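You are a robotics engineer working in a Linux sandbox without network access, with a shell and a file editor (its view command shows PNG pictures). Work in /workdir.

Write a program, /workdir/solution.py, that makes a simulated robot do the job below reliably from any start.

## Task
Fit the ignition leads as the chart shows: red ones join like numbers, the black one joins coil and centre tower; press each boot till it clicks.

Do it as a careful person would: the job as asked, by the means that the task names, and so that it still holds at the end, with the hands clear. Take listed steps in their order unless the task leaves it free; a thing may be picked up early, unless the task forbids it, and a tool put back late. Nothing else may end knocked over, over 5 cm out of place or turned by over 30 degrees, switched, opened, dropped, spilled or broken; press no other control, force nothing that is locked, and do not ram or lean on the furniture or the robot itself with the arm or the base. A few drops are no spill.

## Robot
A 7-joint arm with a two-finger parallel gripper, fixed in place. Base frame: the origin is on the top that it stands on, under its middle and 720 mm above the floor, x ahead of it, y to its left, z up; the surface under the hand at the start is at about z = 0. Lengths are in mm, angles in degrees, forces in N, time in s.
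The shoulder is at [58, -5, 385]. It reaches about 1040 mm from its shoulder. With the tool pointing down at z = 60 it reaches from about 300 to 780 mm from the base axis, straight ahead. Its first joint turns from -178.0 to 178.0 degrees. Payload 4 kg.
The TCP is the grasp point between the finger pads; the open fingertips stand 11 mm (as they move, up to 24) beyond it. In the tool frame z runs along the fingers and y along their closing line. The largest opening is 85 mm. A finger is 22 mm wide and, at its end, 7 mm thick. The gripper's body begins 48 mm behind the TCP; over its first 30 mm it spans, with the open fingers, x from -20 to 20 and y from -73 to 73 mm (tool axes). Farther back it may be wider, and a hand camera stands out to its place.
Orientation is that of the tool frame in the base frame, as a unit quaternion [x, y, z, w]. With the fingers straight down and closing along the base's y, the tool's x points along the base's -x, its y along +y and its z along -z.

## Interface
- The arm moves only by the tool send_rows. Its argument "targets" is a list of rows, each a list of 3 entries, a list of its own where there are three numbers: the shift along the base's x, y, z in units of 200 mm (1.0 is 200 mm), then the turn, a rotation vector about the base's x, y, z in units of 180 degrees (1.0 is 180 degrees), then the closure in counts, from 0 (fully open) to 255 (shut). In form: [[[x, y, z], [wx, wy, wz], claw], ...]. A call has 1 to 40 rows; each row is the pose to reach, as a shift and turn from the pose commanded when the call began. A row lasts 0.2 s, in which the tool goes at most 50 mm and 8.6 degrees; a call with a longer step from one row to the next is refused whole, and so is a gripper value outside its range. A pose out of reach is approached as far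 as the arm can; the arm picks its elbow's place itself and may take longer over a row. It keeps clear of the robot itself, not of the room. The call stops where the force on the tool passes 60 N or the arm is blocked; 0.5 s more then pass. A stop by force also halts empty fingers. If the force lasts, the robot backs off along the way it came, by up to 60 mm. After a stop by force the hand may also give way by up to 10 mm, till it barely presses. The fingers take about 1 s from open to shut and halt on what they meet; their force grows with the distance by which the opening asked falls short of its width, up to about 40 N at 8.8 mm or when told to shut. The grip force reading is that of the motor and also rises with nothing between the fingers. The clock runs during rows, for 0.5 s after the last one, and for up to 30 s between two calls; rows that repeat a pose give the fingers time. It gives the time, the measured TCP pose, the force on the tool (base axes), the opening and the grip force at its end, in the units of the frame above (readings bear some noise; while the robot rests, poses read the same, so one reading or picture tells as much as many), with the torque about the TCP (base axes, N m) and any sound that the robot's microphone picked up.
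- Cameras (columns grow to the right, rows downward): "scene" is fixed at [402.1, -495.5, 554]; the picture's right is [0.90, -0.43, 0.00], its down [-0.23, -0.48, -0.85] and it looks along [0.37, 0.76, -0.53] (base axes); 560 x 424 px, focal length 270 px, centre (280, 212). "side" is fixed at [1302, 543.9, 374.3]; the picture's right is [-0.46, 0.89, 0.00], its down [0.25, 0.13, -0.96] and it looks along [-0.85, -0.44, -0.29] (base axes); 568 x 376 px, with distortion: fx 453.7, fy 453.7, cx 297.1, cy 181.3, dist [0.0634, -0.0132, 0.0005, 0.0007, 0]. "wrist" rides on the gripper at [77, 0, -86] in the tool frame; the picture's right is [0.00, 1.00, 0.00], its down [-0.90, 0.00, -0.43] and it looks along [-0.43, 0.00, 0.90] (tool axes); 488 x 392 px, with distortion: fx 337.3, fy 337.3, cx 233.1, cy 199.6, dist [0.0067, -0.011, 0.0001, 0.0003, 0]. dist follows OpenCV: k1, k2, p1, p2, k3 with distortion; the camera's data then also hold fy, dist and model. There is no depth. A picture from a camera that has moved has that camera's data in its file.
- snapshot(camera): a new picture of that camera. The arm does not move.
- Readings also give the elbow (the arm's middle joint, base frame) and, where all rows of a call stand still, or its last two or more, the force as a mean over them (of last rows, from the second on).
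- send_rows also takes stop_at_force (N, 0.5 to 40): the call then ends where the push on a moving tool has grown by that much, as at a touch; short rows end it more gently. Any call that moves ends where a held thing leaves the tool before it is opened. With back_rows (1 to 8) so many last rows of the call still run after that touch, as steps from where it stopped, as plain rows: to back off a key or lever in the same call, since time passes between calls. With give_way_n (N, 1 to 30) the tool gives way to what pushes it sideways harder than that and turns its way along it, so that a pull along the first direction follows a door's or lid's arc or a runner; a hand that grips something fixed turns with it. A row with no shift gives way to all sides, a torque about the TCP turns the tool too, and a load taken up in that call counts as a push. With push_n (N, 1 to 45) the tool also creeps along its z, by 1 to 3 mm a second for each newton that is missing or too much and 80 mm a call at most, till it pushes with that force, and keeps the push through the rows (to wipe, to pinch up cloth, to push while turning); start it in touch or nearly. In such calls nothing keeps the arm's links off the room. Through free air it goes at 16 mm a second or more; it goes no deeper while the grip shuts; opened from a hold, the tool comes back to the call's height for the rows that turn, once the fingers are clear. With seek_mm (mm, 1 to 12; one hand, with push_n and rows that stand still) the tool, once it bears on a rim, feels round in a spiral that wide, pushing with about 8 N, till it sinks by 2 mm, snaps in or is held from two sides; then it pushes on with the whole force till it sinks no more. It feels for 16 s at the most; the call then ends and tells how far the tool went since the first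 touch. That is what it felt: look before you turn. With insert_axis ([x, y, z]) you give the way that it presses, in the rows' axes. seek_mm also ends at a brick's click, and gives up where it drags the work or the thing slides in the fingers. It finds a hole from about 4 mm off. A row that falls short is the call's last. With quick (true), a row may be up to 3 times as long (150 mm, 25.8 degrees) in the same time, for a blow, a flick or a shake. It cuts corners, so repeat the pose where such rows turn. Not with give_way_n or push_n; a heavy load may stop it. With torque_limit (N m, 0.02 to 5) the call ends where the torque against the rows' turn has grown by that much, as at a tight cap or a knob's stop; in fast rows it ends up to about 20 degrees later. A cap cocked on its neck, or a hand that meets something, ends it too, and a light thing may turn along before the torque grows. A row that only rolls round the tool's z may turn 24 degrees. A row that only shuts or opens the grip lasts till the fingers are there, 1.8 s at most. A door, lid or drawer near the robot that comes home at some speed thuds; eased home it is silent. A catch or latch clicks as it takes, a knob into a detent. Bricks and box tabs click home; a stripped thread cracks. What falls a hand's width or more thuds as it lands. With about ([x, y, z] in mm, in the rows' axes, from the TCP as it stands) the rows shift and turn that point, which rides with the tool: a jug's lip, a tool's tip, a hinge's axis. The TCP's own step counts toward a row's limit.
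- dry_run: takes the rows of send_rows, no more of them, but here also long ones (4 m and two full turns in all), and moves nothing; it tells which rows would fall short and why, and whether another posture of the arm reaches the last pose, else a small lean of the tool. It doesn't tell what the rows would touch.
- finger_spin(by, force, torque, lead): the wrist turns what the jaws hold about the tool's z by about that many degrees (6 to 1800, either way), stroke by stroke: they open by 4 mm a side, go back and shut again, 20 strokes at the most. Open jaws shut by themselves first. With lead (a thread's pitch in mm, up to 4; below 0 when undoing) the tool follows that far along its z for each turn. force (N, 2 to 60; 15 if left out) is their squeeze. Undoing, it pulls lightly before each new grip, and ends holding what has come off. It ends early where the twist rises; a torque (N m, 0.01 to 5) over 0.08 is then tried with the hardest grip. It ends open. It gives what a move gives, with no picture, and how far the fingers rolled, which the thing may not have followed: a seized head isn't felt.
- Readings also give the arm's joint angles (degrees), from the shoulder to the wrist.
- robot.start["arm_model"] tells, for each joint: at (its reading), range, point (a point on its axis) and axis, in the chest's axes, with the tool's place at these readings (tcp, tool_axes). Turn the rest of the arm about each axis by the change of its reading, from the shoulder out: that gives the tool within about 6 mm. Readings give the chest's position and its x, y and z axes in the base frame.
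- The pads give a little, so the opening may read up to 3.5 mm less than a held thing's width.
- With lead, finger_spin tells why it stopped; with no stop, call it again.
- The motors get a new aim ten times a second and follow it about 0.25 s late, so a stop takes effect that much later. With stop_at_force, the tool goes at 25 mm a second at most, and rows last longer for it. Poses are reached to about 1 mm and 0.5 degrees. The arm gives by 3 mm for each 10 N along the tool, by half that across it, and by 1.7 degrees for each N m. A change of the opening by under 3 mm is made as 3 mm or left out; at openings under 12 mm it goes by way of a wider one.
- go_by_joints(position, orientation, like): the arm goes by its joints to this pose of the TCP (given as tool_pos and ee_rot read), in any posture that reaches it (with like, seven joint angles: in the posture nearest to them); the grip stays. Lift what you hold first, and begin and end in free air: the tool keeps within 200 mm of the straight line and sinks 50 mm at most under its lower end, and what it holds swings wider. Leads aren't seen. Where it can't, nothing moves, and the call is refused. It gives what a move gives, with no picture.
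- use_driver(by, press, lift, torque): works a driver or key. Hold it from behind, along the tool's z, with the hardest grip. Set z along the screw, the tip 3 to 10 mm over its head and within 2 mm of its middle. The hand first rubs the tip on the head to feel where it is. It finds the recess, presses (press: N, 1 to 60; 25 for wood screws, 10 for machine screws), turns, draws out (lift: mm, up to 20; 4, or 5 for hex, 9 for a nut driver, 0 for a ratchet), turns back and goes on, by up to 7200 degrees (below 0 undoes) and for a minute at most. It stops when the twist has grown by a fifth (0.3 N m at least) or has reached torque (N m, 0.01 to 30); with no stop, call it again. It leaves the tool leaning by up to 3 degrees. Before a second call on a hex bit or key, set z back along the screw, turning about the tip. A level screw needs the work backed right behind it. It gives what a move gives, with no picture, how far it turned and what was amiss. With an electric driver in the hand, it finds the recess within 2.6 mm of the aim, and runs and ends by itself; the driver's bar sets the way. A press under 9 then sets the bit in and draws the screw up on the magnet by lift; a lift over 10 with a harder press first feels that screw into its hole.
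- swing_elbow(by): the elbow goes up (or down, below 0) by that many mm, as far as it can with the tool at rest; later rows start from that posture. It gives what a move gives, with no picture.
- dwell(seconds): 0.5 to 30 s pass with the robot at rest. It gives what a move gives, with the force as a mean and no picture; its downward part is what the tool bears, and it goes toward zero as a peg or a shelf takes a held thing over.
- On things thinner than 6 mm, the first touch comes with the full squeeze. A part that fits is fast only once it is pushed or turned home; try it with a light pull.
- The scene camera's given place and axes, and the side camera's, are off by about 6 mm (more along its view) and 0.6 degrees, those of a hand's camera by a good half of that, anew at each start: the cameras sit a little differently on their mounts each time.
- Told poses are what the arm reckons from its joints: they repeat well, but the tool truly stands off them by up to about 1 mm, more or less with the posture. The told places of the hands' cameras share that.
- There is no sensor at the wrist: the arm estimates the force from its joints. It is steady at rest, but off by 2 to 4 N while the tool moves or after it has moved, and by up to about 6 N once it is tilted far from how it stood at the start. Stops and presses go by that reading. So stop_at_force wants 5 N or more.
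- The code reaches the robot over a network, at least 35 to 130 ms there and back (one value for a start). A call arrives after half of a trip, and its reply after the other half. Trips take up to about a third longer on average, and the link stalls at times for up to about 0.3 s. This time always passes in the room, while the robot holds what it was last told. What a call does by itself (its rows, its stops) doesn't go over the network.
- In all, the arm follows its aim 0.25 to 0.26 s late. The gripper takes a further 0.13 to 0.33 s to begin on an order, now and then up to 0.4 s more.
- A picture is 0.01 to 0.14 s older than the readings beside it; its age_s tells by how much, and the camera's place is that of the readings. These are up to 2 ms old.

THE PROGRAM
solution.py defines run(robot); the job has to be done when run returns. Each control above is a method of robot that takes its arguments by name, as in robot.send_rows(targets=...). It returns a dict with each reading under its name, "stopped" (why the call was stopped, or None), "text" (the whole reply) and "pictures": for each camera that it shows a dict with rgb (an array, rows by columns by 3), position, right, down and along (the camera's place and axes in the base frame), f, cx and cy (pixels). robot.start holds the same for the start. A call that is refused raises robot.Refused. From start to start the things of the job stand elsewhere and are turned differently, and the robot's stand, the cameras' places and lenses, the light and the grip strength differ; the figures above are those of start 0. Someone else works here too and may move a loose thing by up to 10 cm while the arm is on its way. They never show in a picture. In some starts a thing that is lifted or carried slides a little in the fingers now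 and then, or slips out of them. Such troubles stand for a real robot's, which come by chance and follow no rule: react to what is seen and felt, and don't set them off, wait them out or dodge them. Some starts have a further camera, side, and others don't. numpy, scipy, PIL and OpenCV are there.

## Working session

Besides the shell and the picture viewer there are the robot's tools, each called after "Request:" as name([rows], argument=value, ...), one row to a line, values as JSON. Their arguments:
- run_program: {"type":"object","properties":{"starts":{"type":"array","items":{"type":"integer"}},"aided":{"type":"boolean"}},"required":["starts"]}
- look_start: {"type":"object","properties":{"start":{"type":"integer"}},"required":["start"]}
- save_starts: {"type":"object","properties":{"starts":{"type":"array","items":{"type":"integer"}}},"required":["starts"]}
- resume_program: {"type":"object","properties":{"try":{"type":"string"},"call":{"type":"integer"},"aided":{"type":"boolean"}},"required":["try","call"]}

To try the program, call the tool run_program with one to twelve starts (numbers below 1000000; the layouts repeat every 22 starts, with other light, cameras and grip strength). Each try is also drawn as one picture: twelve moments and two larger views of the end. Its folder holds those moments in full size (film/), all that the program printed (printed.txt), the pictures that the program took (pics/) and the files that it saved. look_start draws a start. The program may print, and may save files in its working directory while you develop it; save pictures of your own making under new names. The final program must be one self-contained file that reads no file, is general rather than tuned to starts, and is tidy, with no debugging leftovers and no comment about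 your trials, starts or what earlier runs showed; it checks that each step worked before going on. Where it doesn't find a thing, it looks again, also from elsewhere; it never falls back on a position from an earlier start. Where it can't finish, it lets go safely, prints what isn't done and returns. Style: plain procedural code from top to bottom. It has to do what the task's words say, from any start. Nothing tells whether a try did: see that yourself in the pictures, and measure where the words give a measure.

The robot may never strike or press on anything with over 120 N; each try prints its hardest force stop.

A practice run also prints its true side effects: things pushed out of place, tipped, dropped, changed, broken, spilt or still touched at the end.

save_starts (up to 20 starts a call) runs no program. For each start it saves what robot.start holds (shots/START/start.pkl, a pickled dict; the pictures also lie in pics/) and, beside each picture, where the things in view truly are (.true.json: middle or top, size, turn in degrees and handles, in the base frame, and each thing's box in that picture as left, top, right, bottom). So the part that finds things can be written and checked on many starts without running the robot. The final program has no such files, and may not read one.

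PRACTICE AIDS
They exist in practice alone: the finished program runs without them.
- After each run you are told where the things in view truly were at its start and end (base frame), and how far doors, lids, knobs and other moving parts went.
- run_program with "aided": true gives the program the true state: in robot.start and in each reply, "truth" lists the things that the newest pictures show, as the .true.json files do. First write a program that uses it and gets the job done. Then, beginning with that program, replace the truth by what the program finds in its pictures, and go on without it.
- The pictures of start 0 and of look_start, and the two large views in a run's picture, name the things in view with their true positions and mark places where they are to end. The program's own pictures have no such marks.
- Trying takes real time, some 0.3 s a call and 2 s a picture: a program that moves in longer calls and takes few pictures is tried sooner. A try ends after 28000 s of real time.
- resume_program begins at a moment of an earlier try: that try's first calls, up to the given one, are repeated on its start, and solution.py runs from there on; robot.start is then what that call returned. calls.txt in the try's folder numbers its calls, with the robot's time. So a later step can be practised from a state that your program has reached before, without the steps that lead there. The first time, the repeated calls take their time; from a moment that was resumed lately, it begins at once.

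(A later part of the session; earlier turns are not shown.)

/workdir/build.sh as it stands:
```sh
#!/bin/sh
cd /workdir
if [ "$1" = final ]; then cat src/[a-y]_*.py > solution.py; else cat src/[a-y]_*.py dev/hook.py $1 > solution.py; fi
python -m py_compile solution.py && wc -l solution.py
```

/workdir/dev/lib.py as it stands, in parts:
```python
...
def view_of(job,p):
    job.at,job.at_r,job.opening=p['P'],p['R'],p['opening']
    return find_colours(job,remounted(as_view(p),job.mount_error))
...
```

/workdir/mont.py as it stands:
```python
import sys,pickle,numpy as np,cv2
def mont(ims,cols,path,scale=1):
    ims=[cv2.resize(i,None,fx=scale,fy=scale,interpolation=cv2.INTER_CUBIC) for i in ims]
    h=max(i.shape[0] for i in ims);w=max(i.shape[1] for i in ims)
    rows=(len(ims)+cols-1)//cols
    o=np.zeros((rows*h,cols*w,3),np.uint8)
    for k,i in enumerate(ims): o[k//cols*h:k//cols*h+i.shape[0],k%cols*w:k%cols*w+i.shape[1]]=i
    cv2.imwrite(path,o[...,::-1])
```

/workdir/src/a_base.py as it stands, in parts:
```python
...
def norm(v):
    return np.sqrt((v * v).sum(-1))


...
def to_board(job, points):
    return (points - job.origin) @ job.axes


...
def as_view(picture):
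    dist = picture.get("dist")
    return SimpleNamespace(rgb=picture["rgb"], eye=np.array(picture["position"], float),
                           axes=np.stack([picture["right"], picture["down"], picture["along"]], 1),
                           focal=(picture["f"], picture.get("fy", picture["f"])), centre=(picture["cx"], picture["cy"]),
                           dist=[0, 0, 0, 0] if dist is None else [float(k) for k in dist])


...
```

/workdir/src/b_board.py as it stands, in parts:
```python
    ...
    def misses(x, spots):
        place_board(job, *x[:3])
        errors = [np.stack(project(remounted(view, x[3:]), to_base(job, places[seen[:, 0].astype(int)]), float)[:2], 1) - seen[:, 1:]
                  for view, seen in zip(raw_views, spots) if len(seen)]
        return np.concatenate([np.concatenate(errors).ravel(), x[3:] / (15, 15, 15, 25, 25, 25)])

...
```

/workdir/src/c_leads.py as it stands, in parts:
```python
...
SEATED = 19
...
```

```bash
cd /workdir && cat src/d_plan.py; cat dev/lib.py dev/show.py dev/t10.py dev/t14.py
```

```text
# ---------------------------------------------------------------- planning a grasp and a fit

# A boot is held with the fingers leaning toward its mouth, so that the cable passes the hand.
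# Each lean is given with how much it is disliked.
SLANTS = {45: 0, 35: 1, 55: 1.5, 25: 2, 15: 4}
OPENINGS = (30, 26, 23)
RELEASE_OPENING = 24
CARRY_HEIGHT = 138
# Board angles: the way the hand faces at a terminal, and the way the short lead may be left hanging.
HEADINGS = np.arange(0, 181, 10.0)
TRAILS = (-160, -140, -120, -60, -45)
TAIL_REACH = {"red": 380, "black": 220}
WORST_PLAN = 90


def stacked(items, *keys):
    return [np.array([getattr(item, key) for item in items]) for key in keys]


def bearing(v):
    return np.degrees(np.arctan2(v[..., 1], v[..., 0]))


def hand_at(p, r, opening):
    """Centres and radii of spheres that stand for the hand at poses; the fingers come first."""
    half, tip = opening / 2, finger_tip(opening)
    finger = [(x, half + 3.5, tip - 3.5, 3.5) for x in (-8, 0, 8)] + [(x, half + 4.5, tip - 10, 4.5) for x in (-7, 7)]
    finger += [(x, half + 7, tip - back, 7) for x in (-4, 4) for back in (18, 30)]
    finger += [(0, half + 16, -25, 16), (0, 40 + opening / 7, -48, 20), (0, 45 + opening / 12, -70, 20), (55, 22, -148, 28)]
    body = [(0, 0, -66, 22), (-44, 0, -99, 22), (50, 0, -100, 18), (80, 0, -95, 25)] + [(0, 0, z, 44) for z in range(-115, -330, -50)]
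    spheres = np.array([(x, side * y, z, radius) for x, y, z, radius in finger for side in (-1, 1)] + body)
    return p[..., None, :] + np.swapaxes(r @ spheres[:, :3].T, -1, -2), spheres[:, 3]


def hand_cost(job, cables, p, r, opening, margin=0.0):
    """What it costs to put the hand at poses: much for nearing rigid things, less for brushing cables."""
    centres, radii = hand_at(p, r, opening)
    rigid = np.maximum(0, margin + 0.35 * radii - (room_round(job, centres) - radii)) / (0.35 * radii + margin + 1)
    soft = np.maximum(0, 8 - (cables.query(centres, distance_upper_bound=55)[0] - radii)) / (8 + radii)
    return 60 * rigid.max(-1) ** 2 + 10 * soft.max(-1) ** 2 + 0.7 * (soft ** 2).sum(-1)


def finger_cost(views, p, r, inward, opening):
    """What it costs to bring the fingertips down round a boot, by the leads that are seen in their way."""
    centres, radii = hand_at(p - np.multiply.outer((0, 9), inward), r, opening)
    tips = centres[..., :10, :]
    thick = np.maximum(*[thickness(views, colour, tips.reshape(-1, 3)) for colour in CABLE]).reshape(tips.shape[:-1])
    return 0.3 * np.clip(thick + radii[:10] + 2, 0, 8).max((0, -1)) ** 2 + (30 - opening) / 5


def trail_of(start, waypoints, step, long_way=0):
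    """Poses through waypoints, so close that no part of the hand moves by much more than a step."""
    legs = []
    for (p0, r0), (p1, r1) in zip([start] + waypoints, waypoints):
        way = long_way and not legs
        length = np.max(norm(p1 - p0) + 120 * (5 if way else norm(turn_between(r0, r1))))
        legs.append(sweep(p0, r0, p1, r1, int(length / step) + 1, way))
    return [np.concatenate(part) for part in zip(*legs)]


def path_cost(job, cables, joints, start, waypoints, opening, margin, long_way=0):
    """Cost of going through waypoints, from the room for the hand, the arm and its joints; and the last postures."""
    ps, rs = trail_of(start, waypoints, 14 + 2 * margin, long_way)
    joints, room, links = follow(job.arm, joints, ps[::-2][::-1], rs[::-2][::-1])
    arm = np.maximum(0, 70 - cables.query(links, distance_upper_bound=70)[0]).max((0, 2)) / 70
    low = np.maximum(0, 75 - room_round(job, links[:, :, 1:])).max((0, 2)) / 20
    hand = hand_cost(job, cables, ps, rs, opening, margin).max(0)
    return hand + 12 * arm ** 2 + 10 * low ** 2 + (np.maximum(0, 16 - room) / 4) ** 2 + 40 * (room < 2), joints


def grip_frame(axis, inward, slant):
    """Tool orientation for a boot: the fingers come along `inward`, leaning toward the mouth by `slant`."""
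    c, s = np.cos(np.radians(slant))[..., None], np.sin(np.radians(slant))[..., None]
    x, z = c * axis - s * inward, s * axis + c * inward
    return np.stack([x, np.cross(z, x), z], -1)


def held_mouth(slant, depth):
    """Where a boot's mouth lies in the tool frame when the fingers' corners reach that far past its axis."""
    c, s = np.cos(np.radians(slant)), np.sin(np.radians(slant))
    along = 22 + (np.minimum(depth * c / s, (22 - depth * s) / c) - depth * s / c) / 2
    return np.stack([-11 + depth * s + along * c, 0 * c, 23 - depth * c + along * s], -1)


def line_of(lead):
    """Points along a whole lead, boots included."""
    cable = [lead.cable[:-1] + t * np.diff(lead.cable, axis=0) for t in (0, 0.5)]
    return np.concatenate(cable + [end.mouth - np.outer(np.arange(5, 50, 5), end.axis) for end in lead.ends])


def cables_apart_from(scene, points):
    return cKDTree(scene.high[cKDTree(points).query(scene.high)[0] > 16])


def cables_beside(scene, boot):
    return cables_apart_from(scene, boot.mouth - np.outer(np.arange(0, 70, 5), boot.axis))


def lies_on(upper, lower):
    """Whether one lead lies across another, from 0 to 1, by their heights round the crossing."""
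    lines = line_of(upper), line_of(lower)
    gaps = norm(lines[0][:, None, :2] - lines[1][:, :2])
    if upper is lower or gaps.min() > 6:
        return 0
    crossing = lines[0][gaps.min(1).argmin(), :2]
    heights = [np.average(line[:, 2], weights=(1e-3 + (gap > 12)) * np.exp(-(norm(line[:, :2] - crossing) / 70) ** 2))
               for line, gap in zip(lines, (gaps.min(1), gaps.min(0)))]
    return ramp(heights[0] - heights[1], -2, 3)


def way_in(p, r, inward):
    return [(p - 150 * r[..., 2] + 50 * UP, r), (p - 80 * r[..., 2], r), (p - 20 * inward, r), (p, r)]


def way_up(p, r):
    return [(p + UP * np.clip(110 - p[..., 2:], 30, 85), r)]


def way_to_seat(job, p, r, seat, seat_r, trail=None):
    """From above a grasp to above a terminal, by way of the front. With `trail`, a lead that
    hangs free is swung to that side before its boot is stood upright."""
    over = seat + UP * (CARRY_HEIGHT + 32 - np.minimum(seat[..., 2:], 132))
    before = over - 60 * unit(seat_r[..., 2] * (1, 1, 0))
    stage = to_board(job, 0.6 * before + 0.4 * p)
    stage[..., 1] = np.minimum(stage[..., 1], -130)
    if trail is None:
        return [(to_base(job, stage), sweep(p, r, before, seat_r, 5)[1][2]), (before, seat_r), (over, seat_r)]
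    stage[..., 2] = before[..., 2] + 30
    hinge = np.cross(UP, yawed(job.yaw + trail)[..., 0])
    roll = wrap(job.yaw + trail - bearing(seat_r[..., 2]))
    return [(before + t * (to_base(job, stage) - before), turn(t * np.pi / 4 * hinge) @ yawed(t * roll) @ seat_r)
            for t in (1, 0.6, 0.25, 0)] + [(over, seat_r)]


def way_out(seat, r, aside=0):
    back = seat - 55 * r[..., 2]
    return [(back, r), (back - 70 * r[..., 2] + aside * r[..., 1] + 20 * UP, r)]


def seat_pose(job, name, heading, slant, mouth):
    """Tool pose with the held boot pressed home; the hand comes along the heading."""
    r = grip_frame(-UP, yawed(job.yaw + heading)[..., 0], slant)
    return boot_on(job, name).mouth - apply(r, mouth), r


def list_grasps(job, scene, boot, count):
    """The best ways to set the fingers round a boot, each unlike the others."""
    roll, slant, depth = grid(np.arange(-180, 180, 12), list(SLANTS), (6.5, 4.5)).T
    first, second = across(boot.axis)
    inward = np.outer(np.sin(np.radians(roll)), first) + np.outer(np.cos(np.radians(roll)), second)
    r, mouth = grip_frame(boot.axis, inward, slant), held_mouth(slant, depth)
    p = boot.mouth - apply(r, mouth)
    fingers = np.array([finger_cost(scene.views, p, r, inward, opening) for opening in OPENINGS])
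    cost = (np.array([SLANTS[s] for s in slant]) + 3 * (depth < 6) + 3 * (1 - np.cos(np.radians(roll))) * norm(boot.axis[:2])
            + 30 * np.maximum(0, r[:, 2, 2] + 0.5) + fingers.min(0) + 30 * max(0, 0.75 - boot.score))
    for failed in job.failures:
        cost += (norm(boot.mouth - failed.boot.mouth) < 15) * (5 + 10 * (r[:, :, 2] @ failed.r[:, 2] > 0.97))
    rough = cost + hand_cost(job, cables_beside(scene, boot), p, r, 28)
    keep = []
    for k in np.argsort(rough):
        if len(keep) < count and all(slant[k] != slant[j] or abs(wrap(roll[k] - roll[j])) > 20 for j in keep):
            keep.append(k)
    return [SimpleNamespace(boot=boot, p=p[k], r=r[k], inward=inward[k], slant=slant[k], mouth=mouth[k], depth=depth[k],
                            opening=OPENINGS[fingers[:, k].argmin()], cost=cost[k]) for k in keep]


def reach_grasps(job, scene, boot, count):
    """The best grasps of a boot with the cost of getting there, either way round, and the arm's posture there."""
    grasps, cables, reached = list_grasps(job, scene, boot, 2 * count), cables_beside(scene, boot), []
    far, near, *close = way_in(*stacked(grasps, "p", "r", "inward"))
    for long_way in (0, 1):
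        coming, joints = path_cost(job, cables, job.joints, (job.p, job.r), [far, near], 30, 8, long_way)
        closing, joints = path_cost(job, cables, joints, near, close, 28, 0)
        reached += [SimpleNamespace(**{**vars(grasp), "cost": grasp.cost + cost + 2 * long_way}, long_way=long_way, joints=posture)
                    for grasp, cost, posture in zip(grasps, coming + closing, joints)]
    return sorted(reached, key=lambda grasp: grasp.cost)[:count]


def tail_cost(job, tail):
    """How awkward a place on the board is for a loose end: it should lie in front, on the bench and in reach."""
    reach = norm(to_base(job, tail)[..., :2] - (60, 0))
    beyond = [(300 - reach) / 25, (reach - 720) / 25, (-225 - tail[..., 1]) / 15, (tail[..., 1] + 130) / 35,
              (np.abs(tail[..., 0] + 90) - 300) / 25]
    return (np.maximum(0, beyond) ** 2).sum(0)


def list_seats(job, lead, grasp, name, cables):
    """Ways to stand the hand at a terminal with this grasp, costed by how the cable would then lie."""
    terminal = np.array(TERMINALS[name], float)
    far = to_board(job, next((end.mouth for end in lead.ends if end is not grasp.boot), lead.cable[-1]))
    hangs_free = lead.colour == "black" and not lead.ends[0].on
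    heading, trail = grid(HEADINGS, TRAILS if hangs_free else [bearing(far - terminal)]).T
    seats, rs = seat_pose(job, name, heading, np.array(grasp.slant), grasp.mouth)
    from_hand = np.abs(wrap(trail - heading - 180))
    cost = grasp.cost + ((heading - 90) / 50) ** 2 + hand_cost(job, cables, seats - 2 * UP, rs, RELEASE_OPENING, 1)
    if lead.ends[0].on:
        swing = wrap(trail - bearing(far - to_board(job, grasp.boot.mouth)))
        twist = wrap(lean_and_roll(rs)[1] - lean_and_roll(grasp.r)[1]) - swing
        cost += (np.maximum(0, 55 - from_hand) / 10) ** 2 + (twist / 90) ** 2
    else:
        cost += (np.maximum(0, 64 - from_hand) / 6) ** 2 + tail_cost(job, terminal + TAIL_REACH[lead.colour] * yawed(trail)[..., 0])
    return [SimpleNamespace(lead=lead, grasp=grasp, name=name, heading=h, trail=t, hangs_free=hangs_free, seat=s, seat_r=r, cost=c)
            for h, t, s, r, c in zip(heading, trail, seats, rs, cost)]


def lead_cost(scene, lead):
    """Leads are best taken from the top of the heap, and first those that lie on the black one."""
    return 8 * (len(lead.ends) < 2) + sum(16 * lies_on(other, lead) - 5 * (other.colour == "black") * lies_on(lead, other)
                                          for other in scene.leads if not lead.ends[0].on)


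def plan_fit(job, scene, leads, names):
    """The cheapest way to take a loose boot of one of these leads and press it on one of these terminals."""
    options, best = [], None
    cables = cables_apart_from(scene, np.concatenate([line_of(lead) for lead in leads]))
    for lead in leads:
        for boot in [end for end in lead.ends if not end.on]:
            for grasp in reach_grasps(job, scene, boot, 4 if len(leads) > 1 else 9):
                grasp.cost += lead_cost(scene, lead)
                options += [option for name in names for option in list_seats(job, lead, grasp, name, cables)]
    options.sort(key=lambda option: option.cost)
    for batch in [options[k:k + 60] for k in range(0, min(len(options), 900), 60)]:
        if best and batch[0].cost > best.cost:
            break
        p, r, joints = stacked([option.grasp for option in batch], "p", "r", "joints")
        seat, seat_r, trail, costs = stacked(batch, "seat", "seat_r", "trail", "cost")
        lift = way_up(p, r)
        carry = way_to_seat(job, *lift[0], seat, seat_r, trail if batch[0].hangs_free else None)
        carrying, joints = path_cost(job, cables, joints, (p, r), lift + carry, 17, 2)
        leaving, _ = path_cost(job, cables, joints, (seat, seat_r), way_out(seat, seat_r), RELEASE_OPENING, 0)
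        for option, cost in zip(batch, costs + carrying + leaving):
            option.cost = cost
        best = min(batch + [best or batch[0]], key=lambda option: option.cost)
    return best
import sys,glob,pickle,time
sys.path[:0]=['/workdir','/workdir/dev']
from mont import mont
for f in sorted(glob.glob('/workdir/src/[a-y]_*.py')): exec(compile(open(f).read(),f,'exec'))
np.set_printoptions(suppress=True,precision=1,linewidth=200)
def load(run):
    L=pickle.load(open(f'/workdir/runs/{run}/log.pkl','rb')); J,S=pickle.load(open(f'/workdir/runs/{run}/states.pkl','rb'))
    return SimpleNamespace(**J),L,S
def view_of(job,p):
    job.at,job.at_r,job.opening=p['P'],p['R'],p['opening']
    return find_colours(job,remounted(as_view(p),job.mount_error))
def views_of(job,L,s):
    job.fitted=set(s['fitted']); V=[view_of(job,p) for p in L[s['pic']-s['n']:s['pic']]]
    job.joints,job.p,job.r=s['joints'],s['p'],s['r']
    return V
def overlay(job,V,leads,scale=1):
    ims=[]
    for v in V:
        im=v.rgb.copy()
        for n,l in enumerate(leads):
            col=[(0,255,0),(0,255,255),(255,0,255),(255,255,255),(0,0,255),(0,128,255)][n%6]
            c,r,_=project(v,l.cable)
            for a,b in zip(c,r): cv2.circle(im,(int(round(a)),int(round(b))),1,col,-1)
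            for e in l.ends:
                c,r,_=project(v,np.array([e.mouth,e.mouth-45*e.axis])); cv2.line(im,(int(c[0]),int(r[0])),(int(c[1]),int(r[1])),col,1); cv2.circle(im,(int(c[0]),int(r[0])),3,col,1)
        ims.append(im)
    return ims
import sys; sys.path[:0]=['dev','.']
from mont import *
L=pickle.load(open(sys.argv[1]+'/log.pkl','rb'))
ids=eval(sys.argv[2]) if len(sys.argv)>2 else range(len(L))
ims=[]
for k in ids:
    im=L[k]['rgb'].copy(); cv2.putText(im,str(k),(4,18),0,.6,(255,255,255),2); ims.append(im)
mont(ims,int(sys.argv[3]) if len(sys.argv)>3 else 4,'m.png',float(sys.argv[4]) if len(sys.argv)>4 else .85)
from lib import *
def show(job,o): return "%s mouth %s slant %d roll %.0f depth %.1f open %d head %d trail %d long %d grasp %.1f cost %.1f" % (o.name, to_board(job, o.grasp.boot.mouth).round(), o.grasp.slant, np.degrees(np.arcsin(o.grasp.r[2,1])), o.grasp.depth, o.grasp.opening, o.heading, o.trail, o.grasp.long_way, o.grasp.cost, o.cost)
def one(a):
    run,ks=a; job,L,S=load(run); out=[run]; SS=[x for x in S if x['kind']=='scene']; job.failures=[]; job.misses=dict.fromkeys(PAIRS,0)
    for k in ks:
        if k>=len(SS): break
        V=views_of(job,L,SS[k]); sc=read_scene(job,V); t=time.process_time()
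        plan,_=plan_next(job,sc,next_pair(job))
        out.append('  %d %.1fs %s'%(k,time.process_time()-t,plan and show(job,plan)))
    return '\n'.join(out)
if __name__=='__main__':
    from multiprocessing import Pool
    for o in Pool(2).map(one,eval(sys.argv[1]),1): print(o)
from lib import *
from multiprocessing import Pool
def one(run):
    job,L,S=load(run); out=[run]
    for s in [x for x in S if x['kind']=='scene'][:int(sys.argv[2])]:
        V=views_of(job,L,s); t=time.process_time()
        off=[n for n in job.fitted if has_come_off(job,V,n)]; on=[n for n in TERMINALS if n not in job.fitted and not has_come_off(job,V,n)]
        sc=read_scene(job,V)
        T={tuple(t['centre']):t for p in L[s['pic']-s['n']:s['pic']] for t in p['truth'] if 'boot' in t['name']}; C=np.array(list(T))
        msg=' '.join('%s%.0f(%s)'%(l.colour[0],l.cost,','.join(e.on or '%.0f'%norm(C-e.mouth+25*e.axis).min() for e in l.ends)) for l in sc.leads)
        out.append('  pic %d n%d %.1fs %s %s %s'%(s['pic'],s['n'],time.process_time()-t,msg,'OFF %s'%off if off else '','ON? %s'%on if on else ''))
    return '\n'.join(out)
if __name__=='__main__':
    for o in Pool(2).map(one,sys.argv[1].split()): print(o)
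```

View /workdir/start0/pics/000_scene.png

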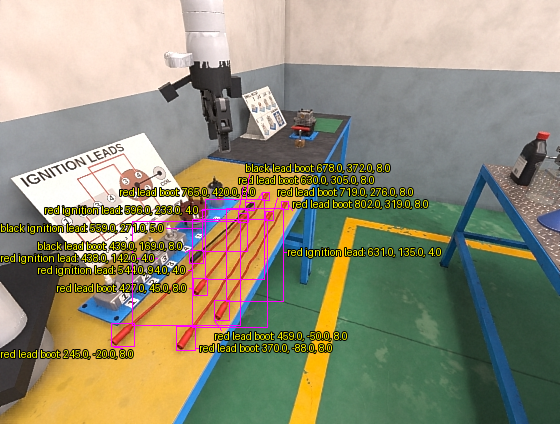

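```bash
cd /workdir && cat > dev/hook.py <<'EOF'


# ---- development logging
import pickle as _pk, time as _t
np.set_printoptions(suppress=True, precision=1, linewidth=200)
_LOG = []
_F = open("dev.txt", "w")
def _say(*a): print(*a, file=_F, flush=True)
def _r(x): return np.round(np.asarray(x, float), 1)
_TRUTH = [None]
def _true_boots(job):
    return [t for t in (_TRUTH[0] or []) if "boot" in t["name"]]
def _near(job, c):
    T = _true_boots(job)
    if not T: return None
    return min(T, key=lambda t: norm(np.array(t["centre"]) - c))
def snap(job):
    o = job.robot.snapshot(camera="wrist"); p = o["pictures"]["wrist"]; _TRUTH[0] = o.get("truth")
    _LOG.append(dict(p, P=job.at, R=job.at_r, truth=o.get("truth"), t=job.reply["time_s"], opening=job.opening))
    return as_view(p)
def _wrap(name, after, before=None):
    f = globals()[name]
    def g(*a, **k):
        if before: before(*a)
        t = _t.process_time(); n = len(_LOG); out = f(*a, **k)
        job = a[0]
        try: msg = after(out, *a)
        except Exception as e: msg = "log error %r" % e
        if msg is not None: _say("%6.1f %s [pic %d, cpu %.1f] %s" % (job.reply["time_s"], name, len(_LOG) - 1, _t.process_time() - t, msg))
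        return out
    globals()[name] = g
_nr = note_reply
def note_reply(job, reply):
    ok = _nr(job, reply)
    if not ok or ("heard" in reply["text"] and not job.heard):
        _say("%6.1f   !" % reply["time_s"], reply["stopped"], [l[:200] for l in reply["text"].split("\n") if "reach" in l or "heard" in l], _r(job.force), _r(job.joints), _r(to_board(job, job.at)) if hasattr(job, "axes") else "")
    return ok
_STATES = []
def _scene(out, job, views):
    ids = [next(k for k in range(len(_LOG) - 1, -1, -1) if _LOG[k]["rgb"] is v.rgb) for v in views]
    _STATES.append(dict(kind="scene", pic=len(_LOG), n=len(views), ids=ids, fitted=set(job.fitted), leads=out.leads, high=out.high, joints=job.joints, p=job.p, r=job.r, failures=list(job.failures)))
    return "scene %d high %d" % (len([s for s in _STATES if s["kind"] == "scene"]) - 1, len(out.high)) + "".join("\n        %s %.0f " % (l.colour, l.cost) + " | ".join("%s %.2f %s z%.2f" % (e.on or "", e.score, to_board(job, e.mouth).round(), e.axis[2]) for e in l.ends) for l in out.leads)
_wrap("read_scene", _scene)
_wrap("calibrate", lambda o, job, v: "%s %s %.2f %s" % (o, job.origin, job.yaw, job.mount_error))
_wrap("plan_fit", lambda o, job, *a: "None" if not o else "%s mouth %s slant %d roll %.0f depth %.1f open %d head %d trail %d long %d grasp %.1f cost %.1f" % (o.name, to_board(job, o.grasp.boot.mouth).round(), o.grasp.slant, np.degrees(np.arcsin(o.grasp.r[2, 1])), o.grasp.depth, o.grasp.opening, o.heading, o.trail, o.grasp.long_way, o.grasp.cost, o.cost))
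_WAS = [None]
def _close(o, job, scene, grasp):
    b = grasp.boot; c = b.mouth - 25 * b.axis; t = _near(job, c)
    return "%s score %.2f moved %s open %d" % (o, b.score, _r(b.mouth - _WAS[0]), grasp.opening) + (" err %s tilt %.0f true %d" % (_r(c - t["centre"]), np.degrees(np.arccos(abs(b.axis[2]))), t["tilt"]) if t else "")
_wrap("look_closely", _close, lambda job, scene, grasp: _WAS.__setitem__(0, grasp.boot.mouth.copy()))
def _held(job, where):
    snap(job)
    t = _near(job, job.at); a = np.radians(job.slant); c = job.mouth - 25 * np.array([np.cos(a), 0, np.sin(a)])
    _STATES.append(dict(kind="held", where=where, pic=len(_LOG) - 1, mouth=job.mouth, slant=job.slant))
    return " w %.1f" % job.reply["width"] + (" true-model centre %s tilt %d" % (_r((np.array(t["centre"]) - job.at) @ job.at_r - c), t["tilt"]) if t else "")
_wrap("take", lambda o, job, g: "%s w %.1f miss %s held %s %.1f" % (o, job.reply["width"], _r((job.at - g.p) @ g.r), _r(getattr(job, "mouth", 0)), getattr(job, "slant", 0)))
_NUDGES = []
_nu = nudge
def nudge(job, p):
    out = _nu(job, p); _NUDGES.append((job.at.copy(), job.force.copy(), job.heard)); return out
def _pre_press(job, seat):
    _NUDGES.clear(); _say("%6.1f   above [pic %d]" % (job.reply["time_s"], len(_LOG)), _held(job, "above"))
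_wrap("press", lambda o, job, s: "%s " % o + " ".join("%.1f:%d,%d,%d%s" % (s[2] + SEATED - p[2], *(f - _NUDGES[0][1]), "*" * h) for p, f, h in _NUDGES[1:]), _pre_press)
_wrap("put_back", lambda o, *a: "")
_wrap("sweep_aside", lambda o, *a: "")
_wrap("has_come_off", lambda o, job, v, name: name if o else None)
_JOB = []
_fb = find_board
def find_board(job):
    _JOB.append(job); return _fb(job)
_run = run
def run(robot):
    try: _run(robot)
    finally:
        job = _JOB[0]
        keep = {k: v for k, v in vars(job).items() if k not in ("robot", "reply")}
        _pk.dump(_LOG, open("log.pkl", "wb")); _pk.dump((keep, _STATES), open("states.pkl", "wb"))
        print("fitted", len(job.fitted), "misses", sum(job.misses.values()), "time", job.reply["time_s"])
EOF
python - <<'EOF'
import re
s=open('/workdir/dev/lib.py').read()
s=s.replace("V=[view_of(job,p) for p in L[s['pic']-s['n']:s['pic']]]","V=[view_of(job,L[k]) for k in s.get('ids',range(s['pic']-s['n'],s['pic']))]; job.failures=s.get('failures',[])")
open('/workdir/dev/lib.py','w').write(s)
EOF
./build.sh; ls runs | tail -20
```

```text
1287 solution.py
010_start3
010_start5
010_start7
010_start9
011_start0
011_start9
012_start0
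012_start9
013_start1
013_start10
013_start11
013_start12
013_start19
013_start2
013_start3
013_start4
013_start5
013_start6
013_start7
013_start8
```

Request:
run_program(starts=[0,1,2,4,6,7,10,11,12,19,15,20], aided=true)

```text
start 0: the program ran to its end; ended at 777 s after 499 calls; force stops 0; side effects: none; picture: runs/014_start0/film.png
truly, at the start (base frame, mm): red ignition lead middle [631.0, 135.0, 4.0]; red lead boot middle [459.0, -50.0, 8.0], turned 137.0 degrees; red lead boot middle [802.0, 319.0, 8.0], turned 137.0 degrees; red ignition lead middle [544.0, 94.0, 4.0]; red lead boot middle [370.0, -88.0, 8.0], turned 136.0 degrees; red lead boot middle [719.0, 276.0, 8.0], turned 136.0 degrees; red ignition lead middle [596.0, 233.0, 4.0]; red lead boot middle [427.0, 45.0, 8.0], turned 138.0 degrees; red lead boot middle [765.0, 420.0, 8.0], turned 138.0 degrees; red ignition lead middle [438.0, 142.0, 4.0]; red lead boot middle [245.0, -20.0, 8.0], turned 130.0 degrees; red lead boot middle [630.0, 305.0, 8.0], turned 130.0 degrees; black ignition lead middle [559.0, 271.0, 5.0]; black lead boot middle [439.0, 169.0, 8.0], turned 130.0 degrees; black lead boot middle [678.0, 372.0, 8.0], turned 130.0 degrees
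truly, at the end (base frame, mm): red ignition lead middle [426.0, 274.0, 195.0]; red lead boot middle [331.0, 198.0, 101.0], turned 127.0 degrees; red lead boot middle [435.0, 337.0, 120.0], turned -125.0 degrees; red ignition lead middle [418.0, 314.0, 237.0]; red lead boot middle [382.0, 249.0, 99.0], turned 147.0 degrees; red lead boot middle [469.0, 370.0, 119.0], turned -93.0 degrees; red ignition lead middle [386.0, 246.0, 222.0]; red lead boot middle [280.0, 147.0, 99.0], turned 127.0 degrees; red lead boot middle [502.0, 337.0, 119.0], turned -52.0 degrees; red ignition lead middle [349.0, 196.0, 217.0]; red lead boot middle [229.0, 96.0, 100.0], turned 56.0 degrees; red lead boot middle [469.0, 304.0, 119.0], turned -28.0 degrees; black ignition lead middle [520.0, 382.0, 210.0]; black lead boot middle [572.0, 438.0, 136.0], turned 42.0 degrees; black lead boot middle [469.0, 337.0, 127.0], turned 57.0 degrees
All five leads are fitted.
fitted 10 misses 0 time 777.2

start 1: the program did not end by itself; ended at 413 s after 263 calls; force stops 0; side effects: none; picture: runs/014_start1/film.png
truly, at the start (base frame, mm): red ignition lead middle [556.0, -132.0, 4.0]; red lead boot middle [734.0, -311.0, 8.0], turned -135.0 degrees; red lead boot middle [378.0, 46.0, 8.0], turned -135.0 degrees; red ignition lead middle [592.0, -225.0, 4.0]; red lead boot middle [771.0, -401.0, 8.0], turned -134.0 degrees; red lead boot middle [411.0, -49.0, 8.0], turned -134.0 degrees; red ignition lead middle [463.0, -135.0, 4.0]; red lead boot middle [638.0, -317.0, 8.0], turned -136.0 degrees; red lead boot middle [288.0, 46.0, 8.0], turned -136.0 degrees; red ignition lead middle [526.0, -256.0, 4.0]; red lead boot middle [701.0, -437.0, 8.0], turned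 -136.0 degrees; red lead boot middle [350.0, -75.0, 8.0], turned -136.0 degrees; black ignition lead middle [368.0, -162.0, 5.0]; black lead boot middle [480.0, -273.0, 8.0], turned -135.0 degrees; black lead boot middle [257.0, -52.0, 8.0], turned -135.0 degrees; lead chart middle [261.0, -522.0, 133.0], turned 136.0 degrees
truly, at the end (base frame, mm): red ignition lead middle [401.0, -365.0, 236.0]; red lead boot middle [473.0, -412.0, 99.0], turned -112.0 degrees; red lead boot middle [335.0, -306.0, 119.0], turned -38.0 degrees; red ignition lead middle [357.0, -325.0, 238.0]; red lead boot middle [423.0, -361.0, 100.0], turned -123.0 degrees; red lead boot middle [302.0, -273.0, 119.0], turned 8.0 degrees; red ignition lead middle [467.0, -130.0, 4.0]; red lead boot middle [637.0, -316.0, 8.0], turned -143.0 degrees; red lead boot middle [288.0, 46.0, 8.0], turned -136.0 degrees; red ignition lead middle [528.0, -253.0, 4.0]; red lead boot middle [701.0, -436.0, 8.0], turned -136.0 degrees; red lead boot middle [350.0, -75.0, 8.0], turned -135.0 degrees; black ignition lead middle [246.0, -243.0, 174.0]; black lead boot middle [138.0, -201.0, 91.0], turned -57.0 degrees; black lead boot middle [335.0, -273.0, 127.0], turned 57.0 degrees

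start 2: the program ran to its end; ended at 828 s after 521 calls; force stops 0; side effects: none; picture: runs/014_start2/film.png
truly, at the start (base frame, mm): red ignition lead middle [577.0, -151.0, 4.0]; red lead boot middle [757.0, -327.0, 8.0], turned -134.0 degrees; red lead boot middle [397.0, 26.0, 8.0], turned -134.0 degrees; red ignition lead middle [574.0, -244.0, 6.0]; red lead boot middle [684.0, -464.0, 23.0], turned -142.0 degrees; red lead boot middle [414.0, -51.0, 8.0], turned -137.0 degrees; red ignition lead middle [435.0, -186.0, 10.0]; red lead boot middle [611.0, -366.0, 9.0], turned 52.0 degrees; red lead boot middle [271.0, 4.0, 8.0], turned -140.0 degrees; red ignition lead middle [530.0, -295.0, 4.0]; red lead boot middle [700.0, -482.0, 8.0], turned -138.0 degrees; red lead boot middle [358.0, -112.0, 8.0], turned -137.0 degrees; black ignition lead middle [376.0, -175.0, 5.0]; black lead boot middle [489.0, -285.0, 8.0], turned -134.0 degrees; black lead boot middle [263.0, -66.0, 8.0], turned -134.0 degrees; lead chart middle [246.0, -480.0, 133.0], turned 136.0 degrees
truly, at the end (base frame, mm): red ignition lead middle [357.0, -326.0, 237.0]; red lead boot middle [423.0, -361.0, 99.0], turned -113.0 degrees; red lead boot middle [302.0, -273.0, 119.0], turned -53.0 degrees; red ignition lead middle [426.0, -357.0, 221.0]; red lead boot middle [525.0, -463.0, 99.0], turned -106.0 degrees; red lead boot middle [335.0, -240.0, 119.0], turned -48.0 degrees; red ignition lead middle [468.0, -399.0, 216.0]; red lead boot middle [575.0, -514.0, 99.0], turned 177.0 degrees; red lead boot middle [368.0, -273.0, 119.0], turned 63.0 degrees; red ignition lead middle [400.0, -368.0, 236.0]; red lead boot middle [474.0, -412.0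, 99.0], turned -125.0 degrees; red lead boot middle [335.0, -307.0, 119.0], turned -39.0 degrees; black ignition lead middle [270.0, -224.0, 206.0]; black lead boot middle [233.0, -170.0, 135.0], turned -125.0 degrees; black lead boot middle [335.0, -273.0, 127.0], turned 78.0 degrees
All five leads are fitted.
fitted 10 misses 2 time 828.2

start 4: the program did not end by itself; ended at 354 s after 238 calls; force stops 0; side effects: none; picture: runs/014_start4/film.png
truly, at the start (base frame, mm): red ignition lead middle [578.0, -82.0, 4.0]; red lead boot middle [761.0, -256.0, 8.0], turned -133.0 degrees; red lead boot middle [395.0, 90.0, 8.0], turned -133.0 degrees; red ignition lead middle [658.0, -289.0, 5.0]; red lead boot middle [805.0, -491.0, 9.0], turned -134.0 degrees; red lead boot middle [537.0, -69.0, 9.0], turned -150.0 degrees; red ignition lead middle [535.0, -144.0, 7.0]; red lead boot middle [731.0, -298.0, 9.0], turned -126.0 degrees; red lead boot middle [374.0, 48.0, 8.0], turned -147.0 degrees; red ignition lead middle [570.0, -271.0, 4.0]; red lead boot middle [736.0, -460.0, 8.0], turned -139.0 degrees; red lead boot middle [403.0, -81.0, 8.0], turned -139.0 degrees; black ignition lead middle [391.0, -109.0, 5.0]; black lead boot middle [493.0, -229.0, 8.0], turned -139.0 degrees; black lead boot middle [289.0, 10.0, 8.0], turned -139.0 degrees; lead chart middle [300.0, -474.0, 133.0], turned 129.0 degrees
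truly, at the end (base frame, mm): red ignition lead middle [390.0, -292.0, 237.0]; red lead boot middle [458.0, -325.0, 99.0], turned -112.0 degrees; red lead boot middle [337.0, -238.0, 119.0], turned -26.0 degrees; red ignition lead middle [658.0, -289.0, 4.0]; red lead boot middle [805.0, -491.0, 8.0], turned -135.0 degrees; red lead boot middle [533.0, -70.0, 8.0], turned -148.0 degrees; red ignition lead middle [535.0, -143.0, 7.0]; red lead boot middle [731.0, -298.0, 9.0], turned -126.0 degrees; red lead boot middle [377.0, 50.0, 8.0], turned -147.0 degrees; red ignition lead middle [436.0, -331.0, 236.0]; red lead boot middle [509.0, -376.0, 99.0], turned -103.0 degrees; red lead boot middle [370.0, -271.0, 119.0], turned -26.0 degrees; black ignition lead middle [282.0, -203.0, 176.0]; black lead boot middle [370.0, -238.0, 127.0], turned -126.0 degrees; black lead boot middle [178.0, -152.0, 94.0], turned 117.0 degrees

start 6: the program ran to its end; ended at 813 s after 513 calls; force stops 0; side effects: none; picture: runs/014_start6/film.png
truly, at the start (base frame, mm): red ignition lead middle [627.0, 158.0, 4.0]; red lead boot middle [465.0, -36.0, 8.0], turned 140.0 degrees; red lead boot middle [789.0, 351.0, 8.0], turned 140.0 degrees; red ignition lead middle [525.0, 68.0, 4.0]; red lead boot middle [357.0, -120.0, 8.0], turned 138.0 degrees; red lead boot middle [692.0, 257.0, 8.0], turned 138.0 degrees; red ignition lead middle [613.0, 272.0, 4.0]; red lead boot middle [450.0, 80.0, 8.0], turned 140.0 degrees; red lead boot middle [777.0, 464.0, 8.0], turned 140.0 degrees; red ignition lead middle [437.0, 100.0, 4.0]; red lead boot middle [268.0, -88.0, 8.0], turned 138.0 degrees; red lead boot middle [605.0, 287.0, 8.0], turned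 138.0 degrees; black ignition lead middle [579.0, 301.0, 5.0]; black lead boot middle [470.0, 188.0, 8.0], turned 136.0 degrees; black lead boot middle [688.0, 414.0, 8.0], turned 136.0 degrees; lead chart middle [334.0, 509.0, 133.0], turned 51.0 degrees
truly, at the end (base frame, mm): red ignition lead middle [377.0, 272.0, 236.0]; red lead boot middle [331.0, 198.0, 99.0], turned 157.0 degrees; red lead boot middle [436.0, 337.0, 119.0], turned -109.0 degrees; red ignition lead middle [416.0, 315.0, 238.0]; red lead boot middle [382.0, 249.0, 100.0], turned 138.0 degrees; red lead boot middle [469.0, 370.0, 119.0], turned -65.0 degrees; red ignition lead middle [344.0, 204.0, 216.0]; red lead boot middle [229.0, 96.0, 100.0], turned 157.0 degrees; red lead boot middle [469.0, 304.0, 119.0], turned -70.0 degrees; red ignition lead middle [386.0, 247.0, 221.0]; red lead boot middle [280.0, 147.0, 99.0], turned 157.0 degrees; red lead boot middle [502.0, 337.0, 119.0], turned -97.0 degrees; black ignition lead middle [498.0, 428.0, 172.0]; black lead boot middle [537.0, 536.0, 88.0], turned -119.0 degrees; black lead boot middle [469.0, 337.0, 127.0], turned -54.0 degrees
Not done: no boot is fitted on coil.
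fitted 9 misses 7 time 812.9

start 7: the program ran to its end; ended at 714 s after 467 calls; force stops 0; side effects: none; picture: runs/014_start7/film.png
truly, at the start (base frame, mm): red ignition lead middle [488.0, -59.0, 5.0]; red lead boot middle [665.0, -235.0, 8.0], turned 39.0 degrees; red lead boot middle [280.0, 81.0, 9.0], turned -119.0 degrees; red ignition lead middle [559.0, -205.0, 4.0]; red lead boot middle [721.0, -390.0, 8.0], turned -153.0 degrees; red lead boot middle [347.0, -76.0, 8.0], turned -113.0 degrees; red ignition lead middle [506.0, -150.0, 8.0]; red lead boot middle [658.0, -351.0, 8.0], turned -141.0 degrees; red lead boot middle [362.0, 57.0, 10.0], turned -153.0 degrees; red ignition lead middle [531.0, -275.0, 4.0]; red lead boot middle [715.0, -446.0, 8.0], turned -133.0 degrees; red lead boot middle [346.0, -103.0, 8.0], turned -133.0 degrees; black ignition lead middle [379.0, -182.0, 5.0]; black lead boot middle [494.0, -289.0, 8.0], turned -133.0 degrees; black lead boot middle [265.0, -75.0, 8.0], turned -133.0 degrees
truly, at the end (base frame, mm): red ignition lead middle [468.0, -400.0, 216.0]; red lead boot middle [575.0, -513.0, 99.0], turned -138.0 degrees; red lead boot middle [368.0, -274.0, 119.0], turned 69.0 degrees; red ignition lead middle [396.0, -368.0, 236.0]; red lead boot middle [473.0, -412.0, 99.0], turned -113.0 degrees; red lead boot middle [334.0, -306.0, 119.0], turned -17.0 degrees; red ignition lead middle [356.0, -325.0, 237.0]; red lead boot middle [423.0, -361.0, 99.0], turned -122.0 degrees; red lead boot middle [302.0, -273.0, 119.0], turned -58.0 degrees; red ignition lead middle [425.0, -357.0, 221.0]; red lead boot middle [524.0, -462.0, 99.0], turned -102.0 degrees; red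 lead boot middle [335.0, -240.0, 119.0], turned 4.0 degrees; black ignition lead middle [277.0, -225.0, 210.0]; black lead boot middle [334.0, -273.0, 127.0], turned -83.0 degrees; black lead boot middle [233.0, -170.0, 135.0], turned 66.0 degrees
All five leads are fitted.
fitted 10 misses 1 time 713.6

start 10: the program ran to its end; ended at 823 s after 516 calls; force stops 0; side effects: none; picture: runs/014_start10/film.png
truly, at the start (base frame, mm): red ignition lead middle [617.0, 152.0, 4.0]; red lead boot middle [448.0, -35.0, 8.0], turned 138.0 degrees; red lead boot middle [787.0, 338.0, 8.0], turned 138.0 degrees; red ignition lead middle [423.0, 73.0, 4.0]; red lead boot middle [200.0, -43.0, 8.0], turned 113.0 degrees; red lead boot middle [635.0, 209.0, 8.0], turned 125.0 degrees; red ignition lead middle [583.0, 239.0, 6.0]; red lead boot middle [437.0, 34.0, 10.0], turned 134.0 degrees; red lead boot middle [729.0, 444.0, 8.0], turned 142.0 degrees; red ignition lead middle [465.0, 150.0, 7.0]; red lead boot middle [257.0, 8.0, 9.0], turned -50.0 degrees; red lead boot middle [678.0, 284.0, 9.0], turned 117.0 degrees; black ignition lead middle [549.0, 272.0, 5.0]; black lead boot middle [439.0, 160.0, 8.0], turned 136.0 degrees; black lead boot middle [659.0, 385.0, 8.0], turned 136.0 degrees; lead chart middle [285.0, 456.0, 133.0], turned 50.0 degrees
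truly, at the end (base frame, mm): red ignition lead middle [417.0, 316.0, 237.0]; red lead boot middle [382.0, 249.0, 99.0], turned 148.0 degrees; red lead boot middle [469.0, 370.0, 119.0], turned -104.0 degrees; red ignition lead middle [438.0, 298.0, 134.0]; red lead boot middle [332.0, 199.0, 100.0], turned 91.0 degrees; red lead boot middle [436.0, 337.0, 119.0], turned -112.0 degrees; red ignition lead middle [388.0, 242.0, 221.0]; red lead boot middle [280.0, 148.0, 99.0], turned -102.0 degrees; red lead boot middle [502.0, 337.0, 119.0], turned -173.0 degrees; red ignition lead middle [345.0, 199.0, 216.0]; red lead boot middle [229.0, 97.0, 99.0], turned -34.0 degrees; red lead boot middle [469.0, 304.0, 119.0], turned 65.0 degrees; black ignition lead middle [524.0, 416.0, 173.0]; black lead boot middle [469.0, 337.0, 127.0], turned 35.0 degrees; black lead boot middle [586.0, 512.0, 89.0], turned 125.0 degrees
Not done: no boot is fitted on coil.
fitted 9 misses 7 time 823.0

start 11: the program ran to its end; ended at 663 s after 439 calls; force stops 0; side effects: none; picture: runs/014_start11/film.png
truly, at the start (base frame, mm): red ignition lead middle [657.0, 180.0, 4.0]; red lead boot middle [494.0, -12.0, 8.0], turned 140.0 degrees; red lead boot middle [820.0, 372.0, 8.0], turned 140.0 degrees; red ignition lead middle [530.0, 106.0, 4.0]; red lead boot middle [354.0, -74.0, 8.0], turned 136.0 degrees; red lead boot middle [706.0, 286.0, 8.0], turned 136.0 degrees; red ignition lead middle [588.0, 214.0, 4.0]; red lead boot middle [420.0, 26.0, 8.0], turned 138.0 degrees; red lead boot middle [756.0, 402.0, 8.0], turned 138.0 degrees; red ignition lead middle [451.0, 107.0, 4.0]; red lead boot middle [271.0, -69.0, 8.0], turned 134.0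 degrees; red lead boot middle [624.0, 290.0, 8.0], turned 140.0 degrees; black ignition lead middle [563.0, 283.0, 5.0]; black lead boot middle [461.0, 164.0, 8.0], turned 139.0 degrees; black lead boot middle [666.0, 402.0, 8.0], turned 139.0 degrees; lead chart middle [299.0, 417.0, 133.0], turned 46.0 degrees
truly, at the end (base frame, mm): red ignition lead middle [386.0, 248.0, 221.0]; red lead boot middle [280.0, 147.0, 99.0], turned 117.0 degrees; red lead boot middle [502.0, 337.0, 119.0], turned -72.0 degrees; red ignition lead middle [417.0, 317.0, 237.0]; red lead boot middle [382.0, 249.0, 100.0], turned 146.0 degrees; red lead boot middle [469.0, 370.0, 119.0], turned -137.0 degrees; red ignition lead middle [344.0, 204.0, 215.0]; red lead boot middle [229.0, 96.0, 99.0], turned 157.0 degrees; red lead boot middle [469.0, 304.0, 119.0], turned -87.0 degrees; red ignition lead middle [378.0, 270.0, 236.0]; red lead boot middle [331.0, 198.0, 99.0], turned 157.0 degrees; red lead boot middle [437.0, 337.0, 119.0], turned -105.0 degrees; black ignition lead middle [518.0, 398.0, 207.0]; black lead boot middle [572.0, 439.0, 135.0], turned 156.0 degrees; black lead boot middle [469.0, 337.0, 127.0], turned -19.0 degrees
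All five leads are fitted.
fitted 10 misses 0 time 662.7

start 12: the program ran to its end; ended at 796 s after 527 calls; force stops 0; side effects: none; picture: runs/014_start12/film.png
truly, at the start (base frame, mm): red ignition lead middle [398.0, 132.0, 4.0]; red lead boot middle [649.0, 155.0, 8.0], turned -85.0 degrees; red lead boot middle [147.0, 109.0, 8.0], turned -88.0 degrees; red ignition lead middle [531.0, 63.0, 11.0]; red lead boot middle [776.0, 106.0, 8.0], turned 90.0 degrees; red lead boot middle [300.0, -32.0, 18.0], turned -64.0 degrees; red ignition lead middle [484.0, 79.0, 4.0]; red lead boot middle [736.0, 75.0, 8.0], turned -91.0 degrees; red lead boot middle [232.0, 83.0, 8.0], turned -91.0 degrees; red ignition lead middle [651.0, 2.0, 4.0]; red lead boot middle [901.0, -27.0, 8.0], turned -96.0 degrees; red lead boot middle [400.0, 28.0, 8.0], turned -95.0 degrees; black ignition lead middle [407.0, -38.0, 10.0]; black lead boot middle [562.0, -61.0, 16.0], turned 83.0 degrees; black lead boot middle [251.0, -18.0, 8.0], turned -97.0 degrees
truly, at the end (base frame, mm): red ignition lead middle [615.0, -100.0, 216.0]; red lead boot middle [770.0, -106.0, 99.0], turned -58.0 degrees; red lead boot middle [454.0, -83.0, 119.0], turned 54.0 degrees; red ignition lead middle [424.0, -144.0, 188.0]; red lead boot middle [407.0, -129.0, 119.0], turned -163.0 degrees; red lead boot middle [554.0, -106.0, 99.0], turned -134.0 degrees; red ignition lead middle [553.0, -100.0, 221.0]; red lead boot middle [698.0, -106.0, 99.0], turned -68.0 degrees; red lead boot middle [407.0, -83.0, 119.0], turned 26.0 degrees; red ignition lead middle [543.0, -127.0, 236.0]; red lead boot middle [626.0, -106.0, 99.0], turned -78.0 degrees;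 red lead boot middle [454.0, -130.0, 119.0], turned 18.0 degrees; black ignition lead middle [344.0, -150.0, 172.0]; black lead boot middle [430.0, -106.0, 127.0], turned -158.0 degrees; black lead boot middle [242.0, -204.0, 89.0], turned -98.0 degrees
Not done: no boot is fitted on coil.
fitted 9 misses 7 time 795.8

start 19: the program ran to its end; ended at 694 s after 429 calls; force stops 0; side effects: none; picture: runs/014_start19/film.png
truly, at the start (base frame, mm): red ignition lead middle [553.0, -181.0, 4.0]; red lead boot middle [730.0, -360.0, 8.0], turned -135.0 degrees; red lead boot middle [375.0, -1.0, 8.0], turned -135.0 degrees; red ignition lead middle [573.0, -291.0, 4.0]; red lead boot middle [745.0, -476.0, 8.0], turned -137.0 degrees; red lead boot middle [407.0, -102.0, 8.0], turned -141.0 degrees; red ignition lead middle [356.0, -186.0, 7.0]; red lead boot middle [570.0, -320.0, 8.0], turned 61.0 degrees; red lead boot middle [146.0, -47.0, 9.0], turned -127.0 degrees; red ignition lead middle [449.0, -217.0, 4.0]; red lead boot middle [579.0, -432.0, 8.0], turned -145.0 degrees; red lead boot middle [310.0, -7.0, 8.0], turned -140.0 degrees; black ignition lead middle [393.0, -261.0, 5.0]; black lead boot middle [506.0, -371.0, 8.0], turned -135.0 degrees; black lead boot middle [278.0, -154.0, 8.0], turned -132.0 degrees; lead chart middle [208.0, -532.0, 133.0], turned 133.0 degrees
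truly, at the end (base frame, mm): red ignition lead middle [321.0, -361.0, 237.0]; red lead boot middle [387.0, -396.0, 99.0], turned -122.0 degrees; red lead boot middle [266.0, -309.0, 119.0], turned -29.0 degrees; red ignition lead middle [363.0, -401.0, 236.0]; red lead boot middle [438.0, -447.0, 99.0], turned -122.0 degrees; red lead boot middle [299.0, -341.0, 119.0], turned -17.0 degrees; red ignition lead middle [390.0, -394.0, 223.0]; red lead boot middle [489.0, -498.0, 99.0], turned 168.0 degrees; red lead boot middle [299.0, -276.0, 119.0], turned 89.0 degrees; red ignition lead middle [433.0, -433.0, 215.0]; red lead boot middle [540.0, -549.0, 99.0], turned -92.0 degrees; red lead boot middle [333.0, -309.0, 119.0], turned -12.0 degrees; black ignition lead middle [237.0, -261.0, 207.0]; black lead boot middle [299.0, -308.0, 127.0], turned -111.0 degrees; black lead boot middle [197.0, -206.0, 135.0], turned 83.0 degrees
All five leads are fitted.
fitted 10 misses 0 time 694.2

start 15: the program ran to its end; ended at 838 s after 523 calls; force stops 0; side effects: none; picture: runs/014_start15/film.png
truly, at the start (base frame, mm): red ignition lead middle [607.0, 147.0, 4.0]; red lead boot middle [438.0, -40.0, 8.0], turned 138.0 degrees; red lead boot middle [776.0, 334.0, 8.0], turned 138.0 degrees; red ignition lead middle [447.0, 83.0, 4.0]; red lead boot middle [241.0, -63.0, 8.0], turned 125.0 degrees; red lead boot middle [653.0, 228.0, 8.0], turned 125.0 degrees; red ignition lead middle [586.0, 272.0, 11.0]; red lead boot middle [540.0, 28.0, 9.0], turned 1.0 degrees; red lead boot middle [692.0, 497.0, 9.0], turned 146.0 degrees; red ignition lead middle [542.0, 214.0, 4.0]; red lead boot middle [357.0, 45.0, 8.0], turned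 141.0 degrees; red lead boot middle [738.0, 372.0, 8.0], turned 132.0 degrees; black ignition lead middle [560.0, 266.0, 5.0]; black lead boot middle [441.0, 164.0, 8.0], turned 134.0 degrees; black lead boot middle [689.0, 355.0, 8.0], turned 122.0 degrees; lead chart middle [282.0, 422.0, 133.0], turned 49.0 degrees
truly, at the end (base frame, mm): red ignition lead middle [377.0, 273.0, 236.0]; red lead boot middle [331.0, 198.0, 99.0], turned 128.0 degrees; red lead boot middle [437.0, 337.0, 119.0], turned -91.0 degrees; red ignition lead middle [345.0, 204.0, 216.0]; red lead boot middle [229.0, 97.0, 99.0], turned 112.0 degrees; red lead boot middle [469.0, 304.0, 119.0], turned -44.0 degrees; red ignition lead middle [415.0, 315.0, 238.0]; red lead boot middle [381.0, 249.0, 100.0], turned 88.0 degrees; red lead boot middle [469.0, 370.0, 119.0], turned -29.0 degrees; red ignition lead middle [383.0, 243.0, 221.0]; red lead boot middle [280.0, 147.0, 100.0], turned -107.0 degrees; red lead boot middle [502.0, 337.0, 119.0], turned -32.0 degrees; black ignition lead middle [491.0, 435.0, 169.0]; black lead boot middle [521.0, 545.0, 83.0], turned -105.0 degrees; black lead boot middle [469.0, 338.0, 127.0], turned -57.0 degrees
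Not done: no boot is fitted on coil.
fitted 9 misses 7 time 838.1

start 20: the program did not end by itself; ended at 499 s after 331 calls; force stops 0; side effects: ig red1 a on the floor; ig red1 b on the floor; picture: runs/014_start20/film.png
truly, at the start (base frame, mm): red ignition lead middle [553.0, 20.0, -9.0]; red lead boot middle [739.0, -16.0, -137.0], turned -35.0 degrees; red lead boot middle [324.0, 94.0, 8.0], turned 66.0 degrees; red ignition lead middle [721.0, -224.0, 8.0]; red lead boot middle [885.0, -415.0, 8.0], turned -136.0 degrees; red lead boot middle [594.0, -11.0, 24.0], turned -146.0 degrees; red ignition lead middle [616.0, -99.0, 4.0]; red lead boot middle [811.0, -258.0, 8.0], turned -128.0 degrees; red lead boot middle [422.0, 62.0, 8.0], turned -130.0 degrees; red ignition lead middle [625.0, -227.0, 4.0]; red lead boot middle [804.0, -404.0, 8.0], turned -135.0 degrees; red lead boot middle [446.0, -49.0, 8.0], turned -135.0 degrees; black ignition lead middle [459.0, -104.0, 5.0]; black lead boot middle [560.0, -225.0, 8.0], turned -140.0 degrees; black lead boot middle [358.0, 16.0, 8.0], turned -140.0 degrees
truly, at the end (base frame, mm): red ignition lead middle [539.0, 142.0, -716.0]; red lead boot middle [291.0, 176.0, -712.0], turned 76.0 degrees; red lead boot middle [788.0, 159.0, -712.0], turned 102.0 degrees; red ignition lead middle [681.0, -244.0, 4.0]; red lead boot middle [838.0, -440.0, 8.0], turned -144.0 degrees; red lead boot middle [511.0, -58.0, 8.0], turned -136.0 degrees; red ignition lead middle [472.0, -296.0, 236.0]; red lead boot middle [544.0, -341.0, 99.0], turned -103.0 degrees; red lead boot middle [406.0, -235.0, 119.0], turned -81.0 degrees; red ignition lead middle [431.0, -254.0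, 237.0]; red lead boot middle [494.0, -290.0, 99.0], turned -119.0 degrees; red lead boot middle [373.0, -202.0, 119.0], turned -48.0 degrees; black ignition lead middle [467.0, -269.0, 192.0]; black lead boot middle [559.0, -336.0, 120.0], turned -131.0 degrees; black lead boot middle [406.0, -203.0, 127.0], turned 88.0 degrees
```

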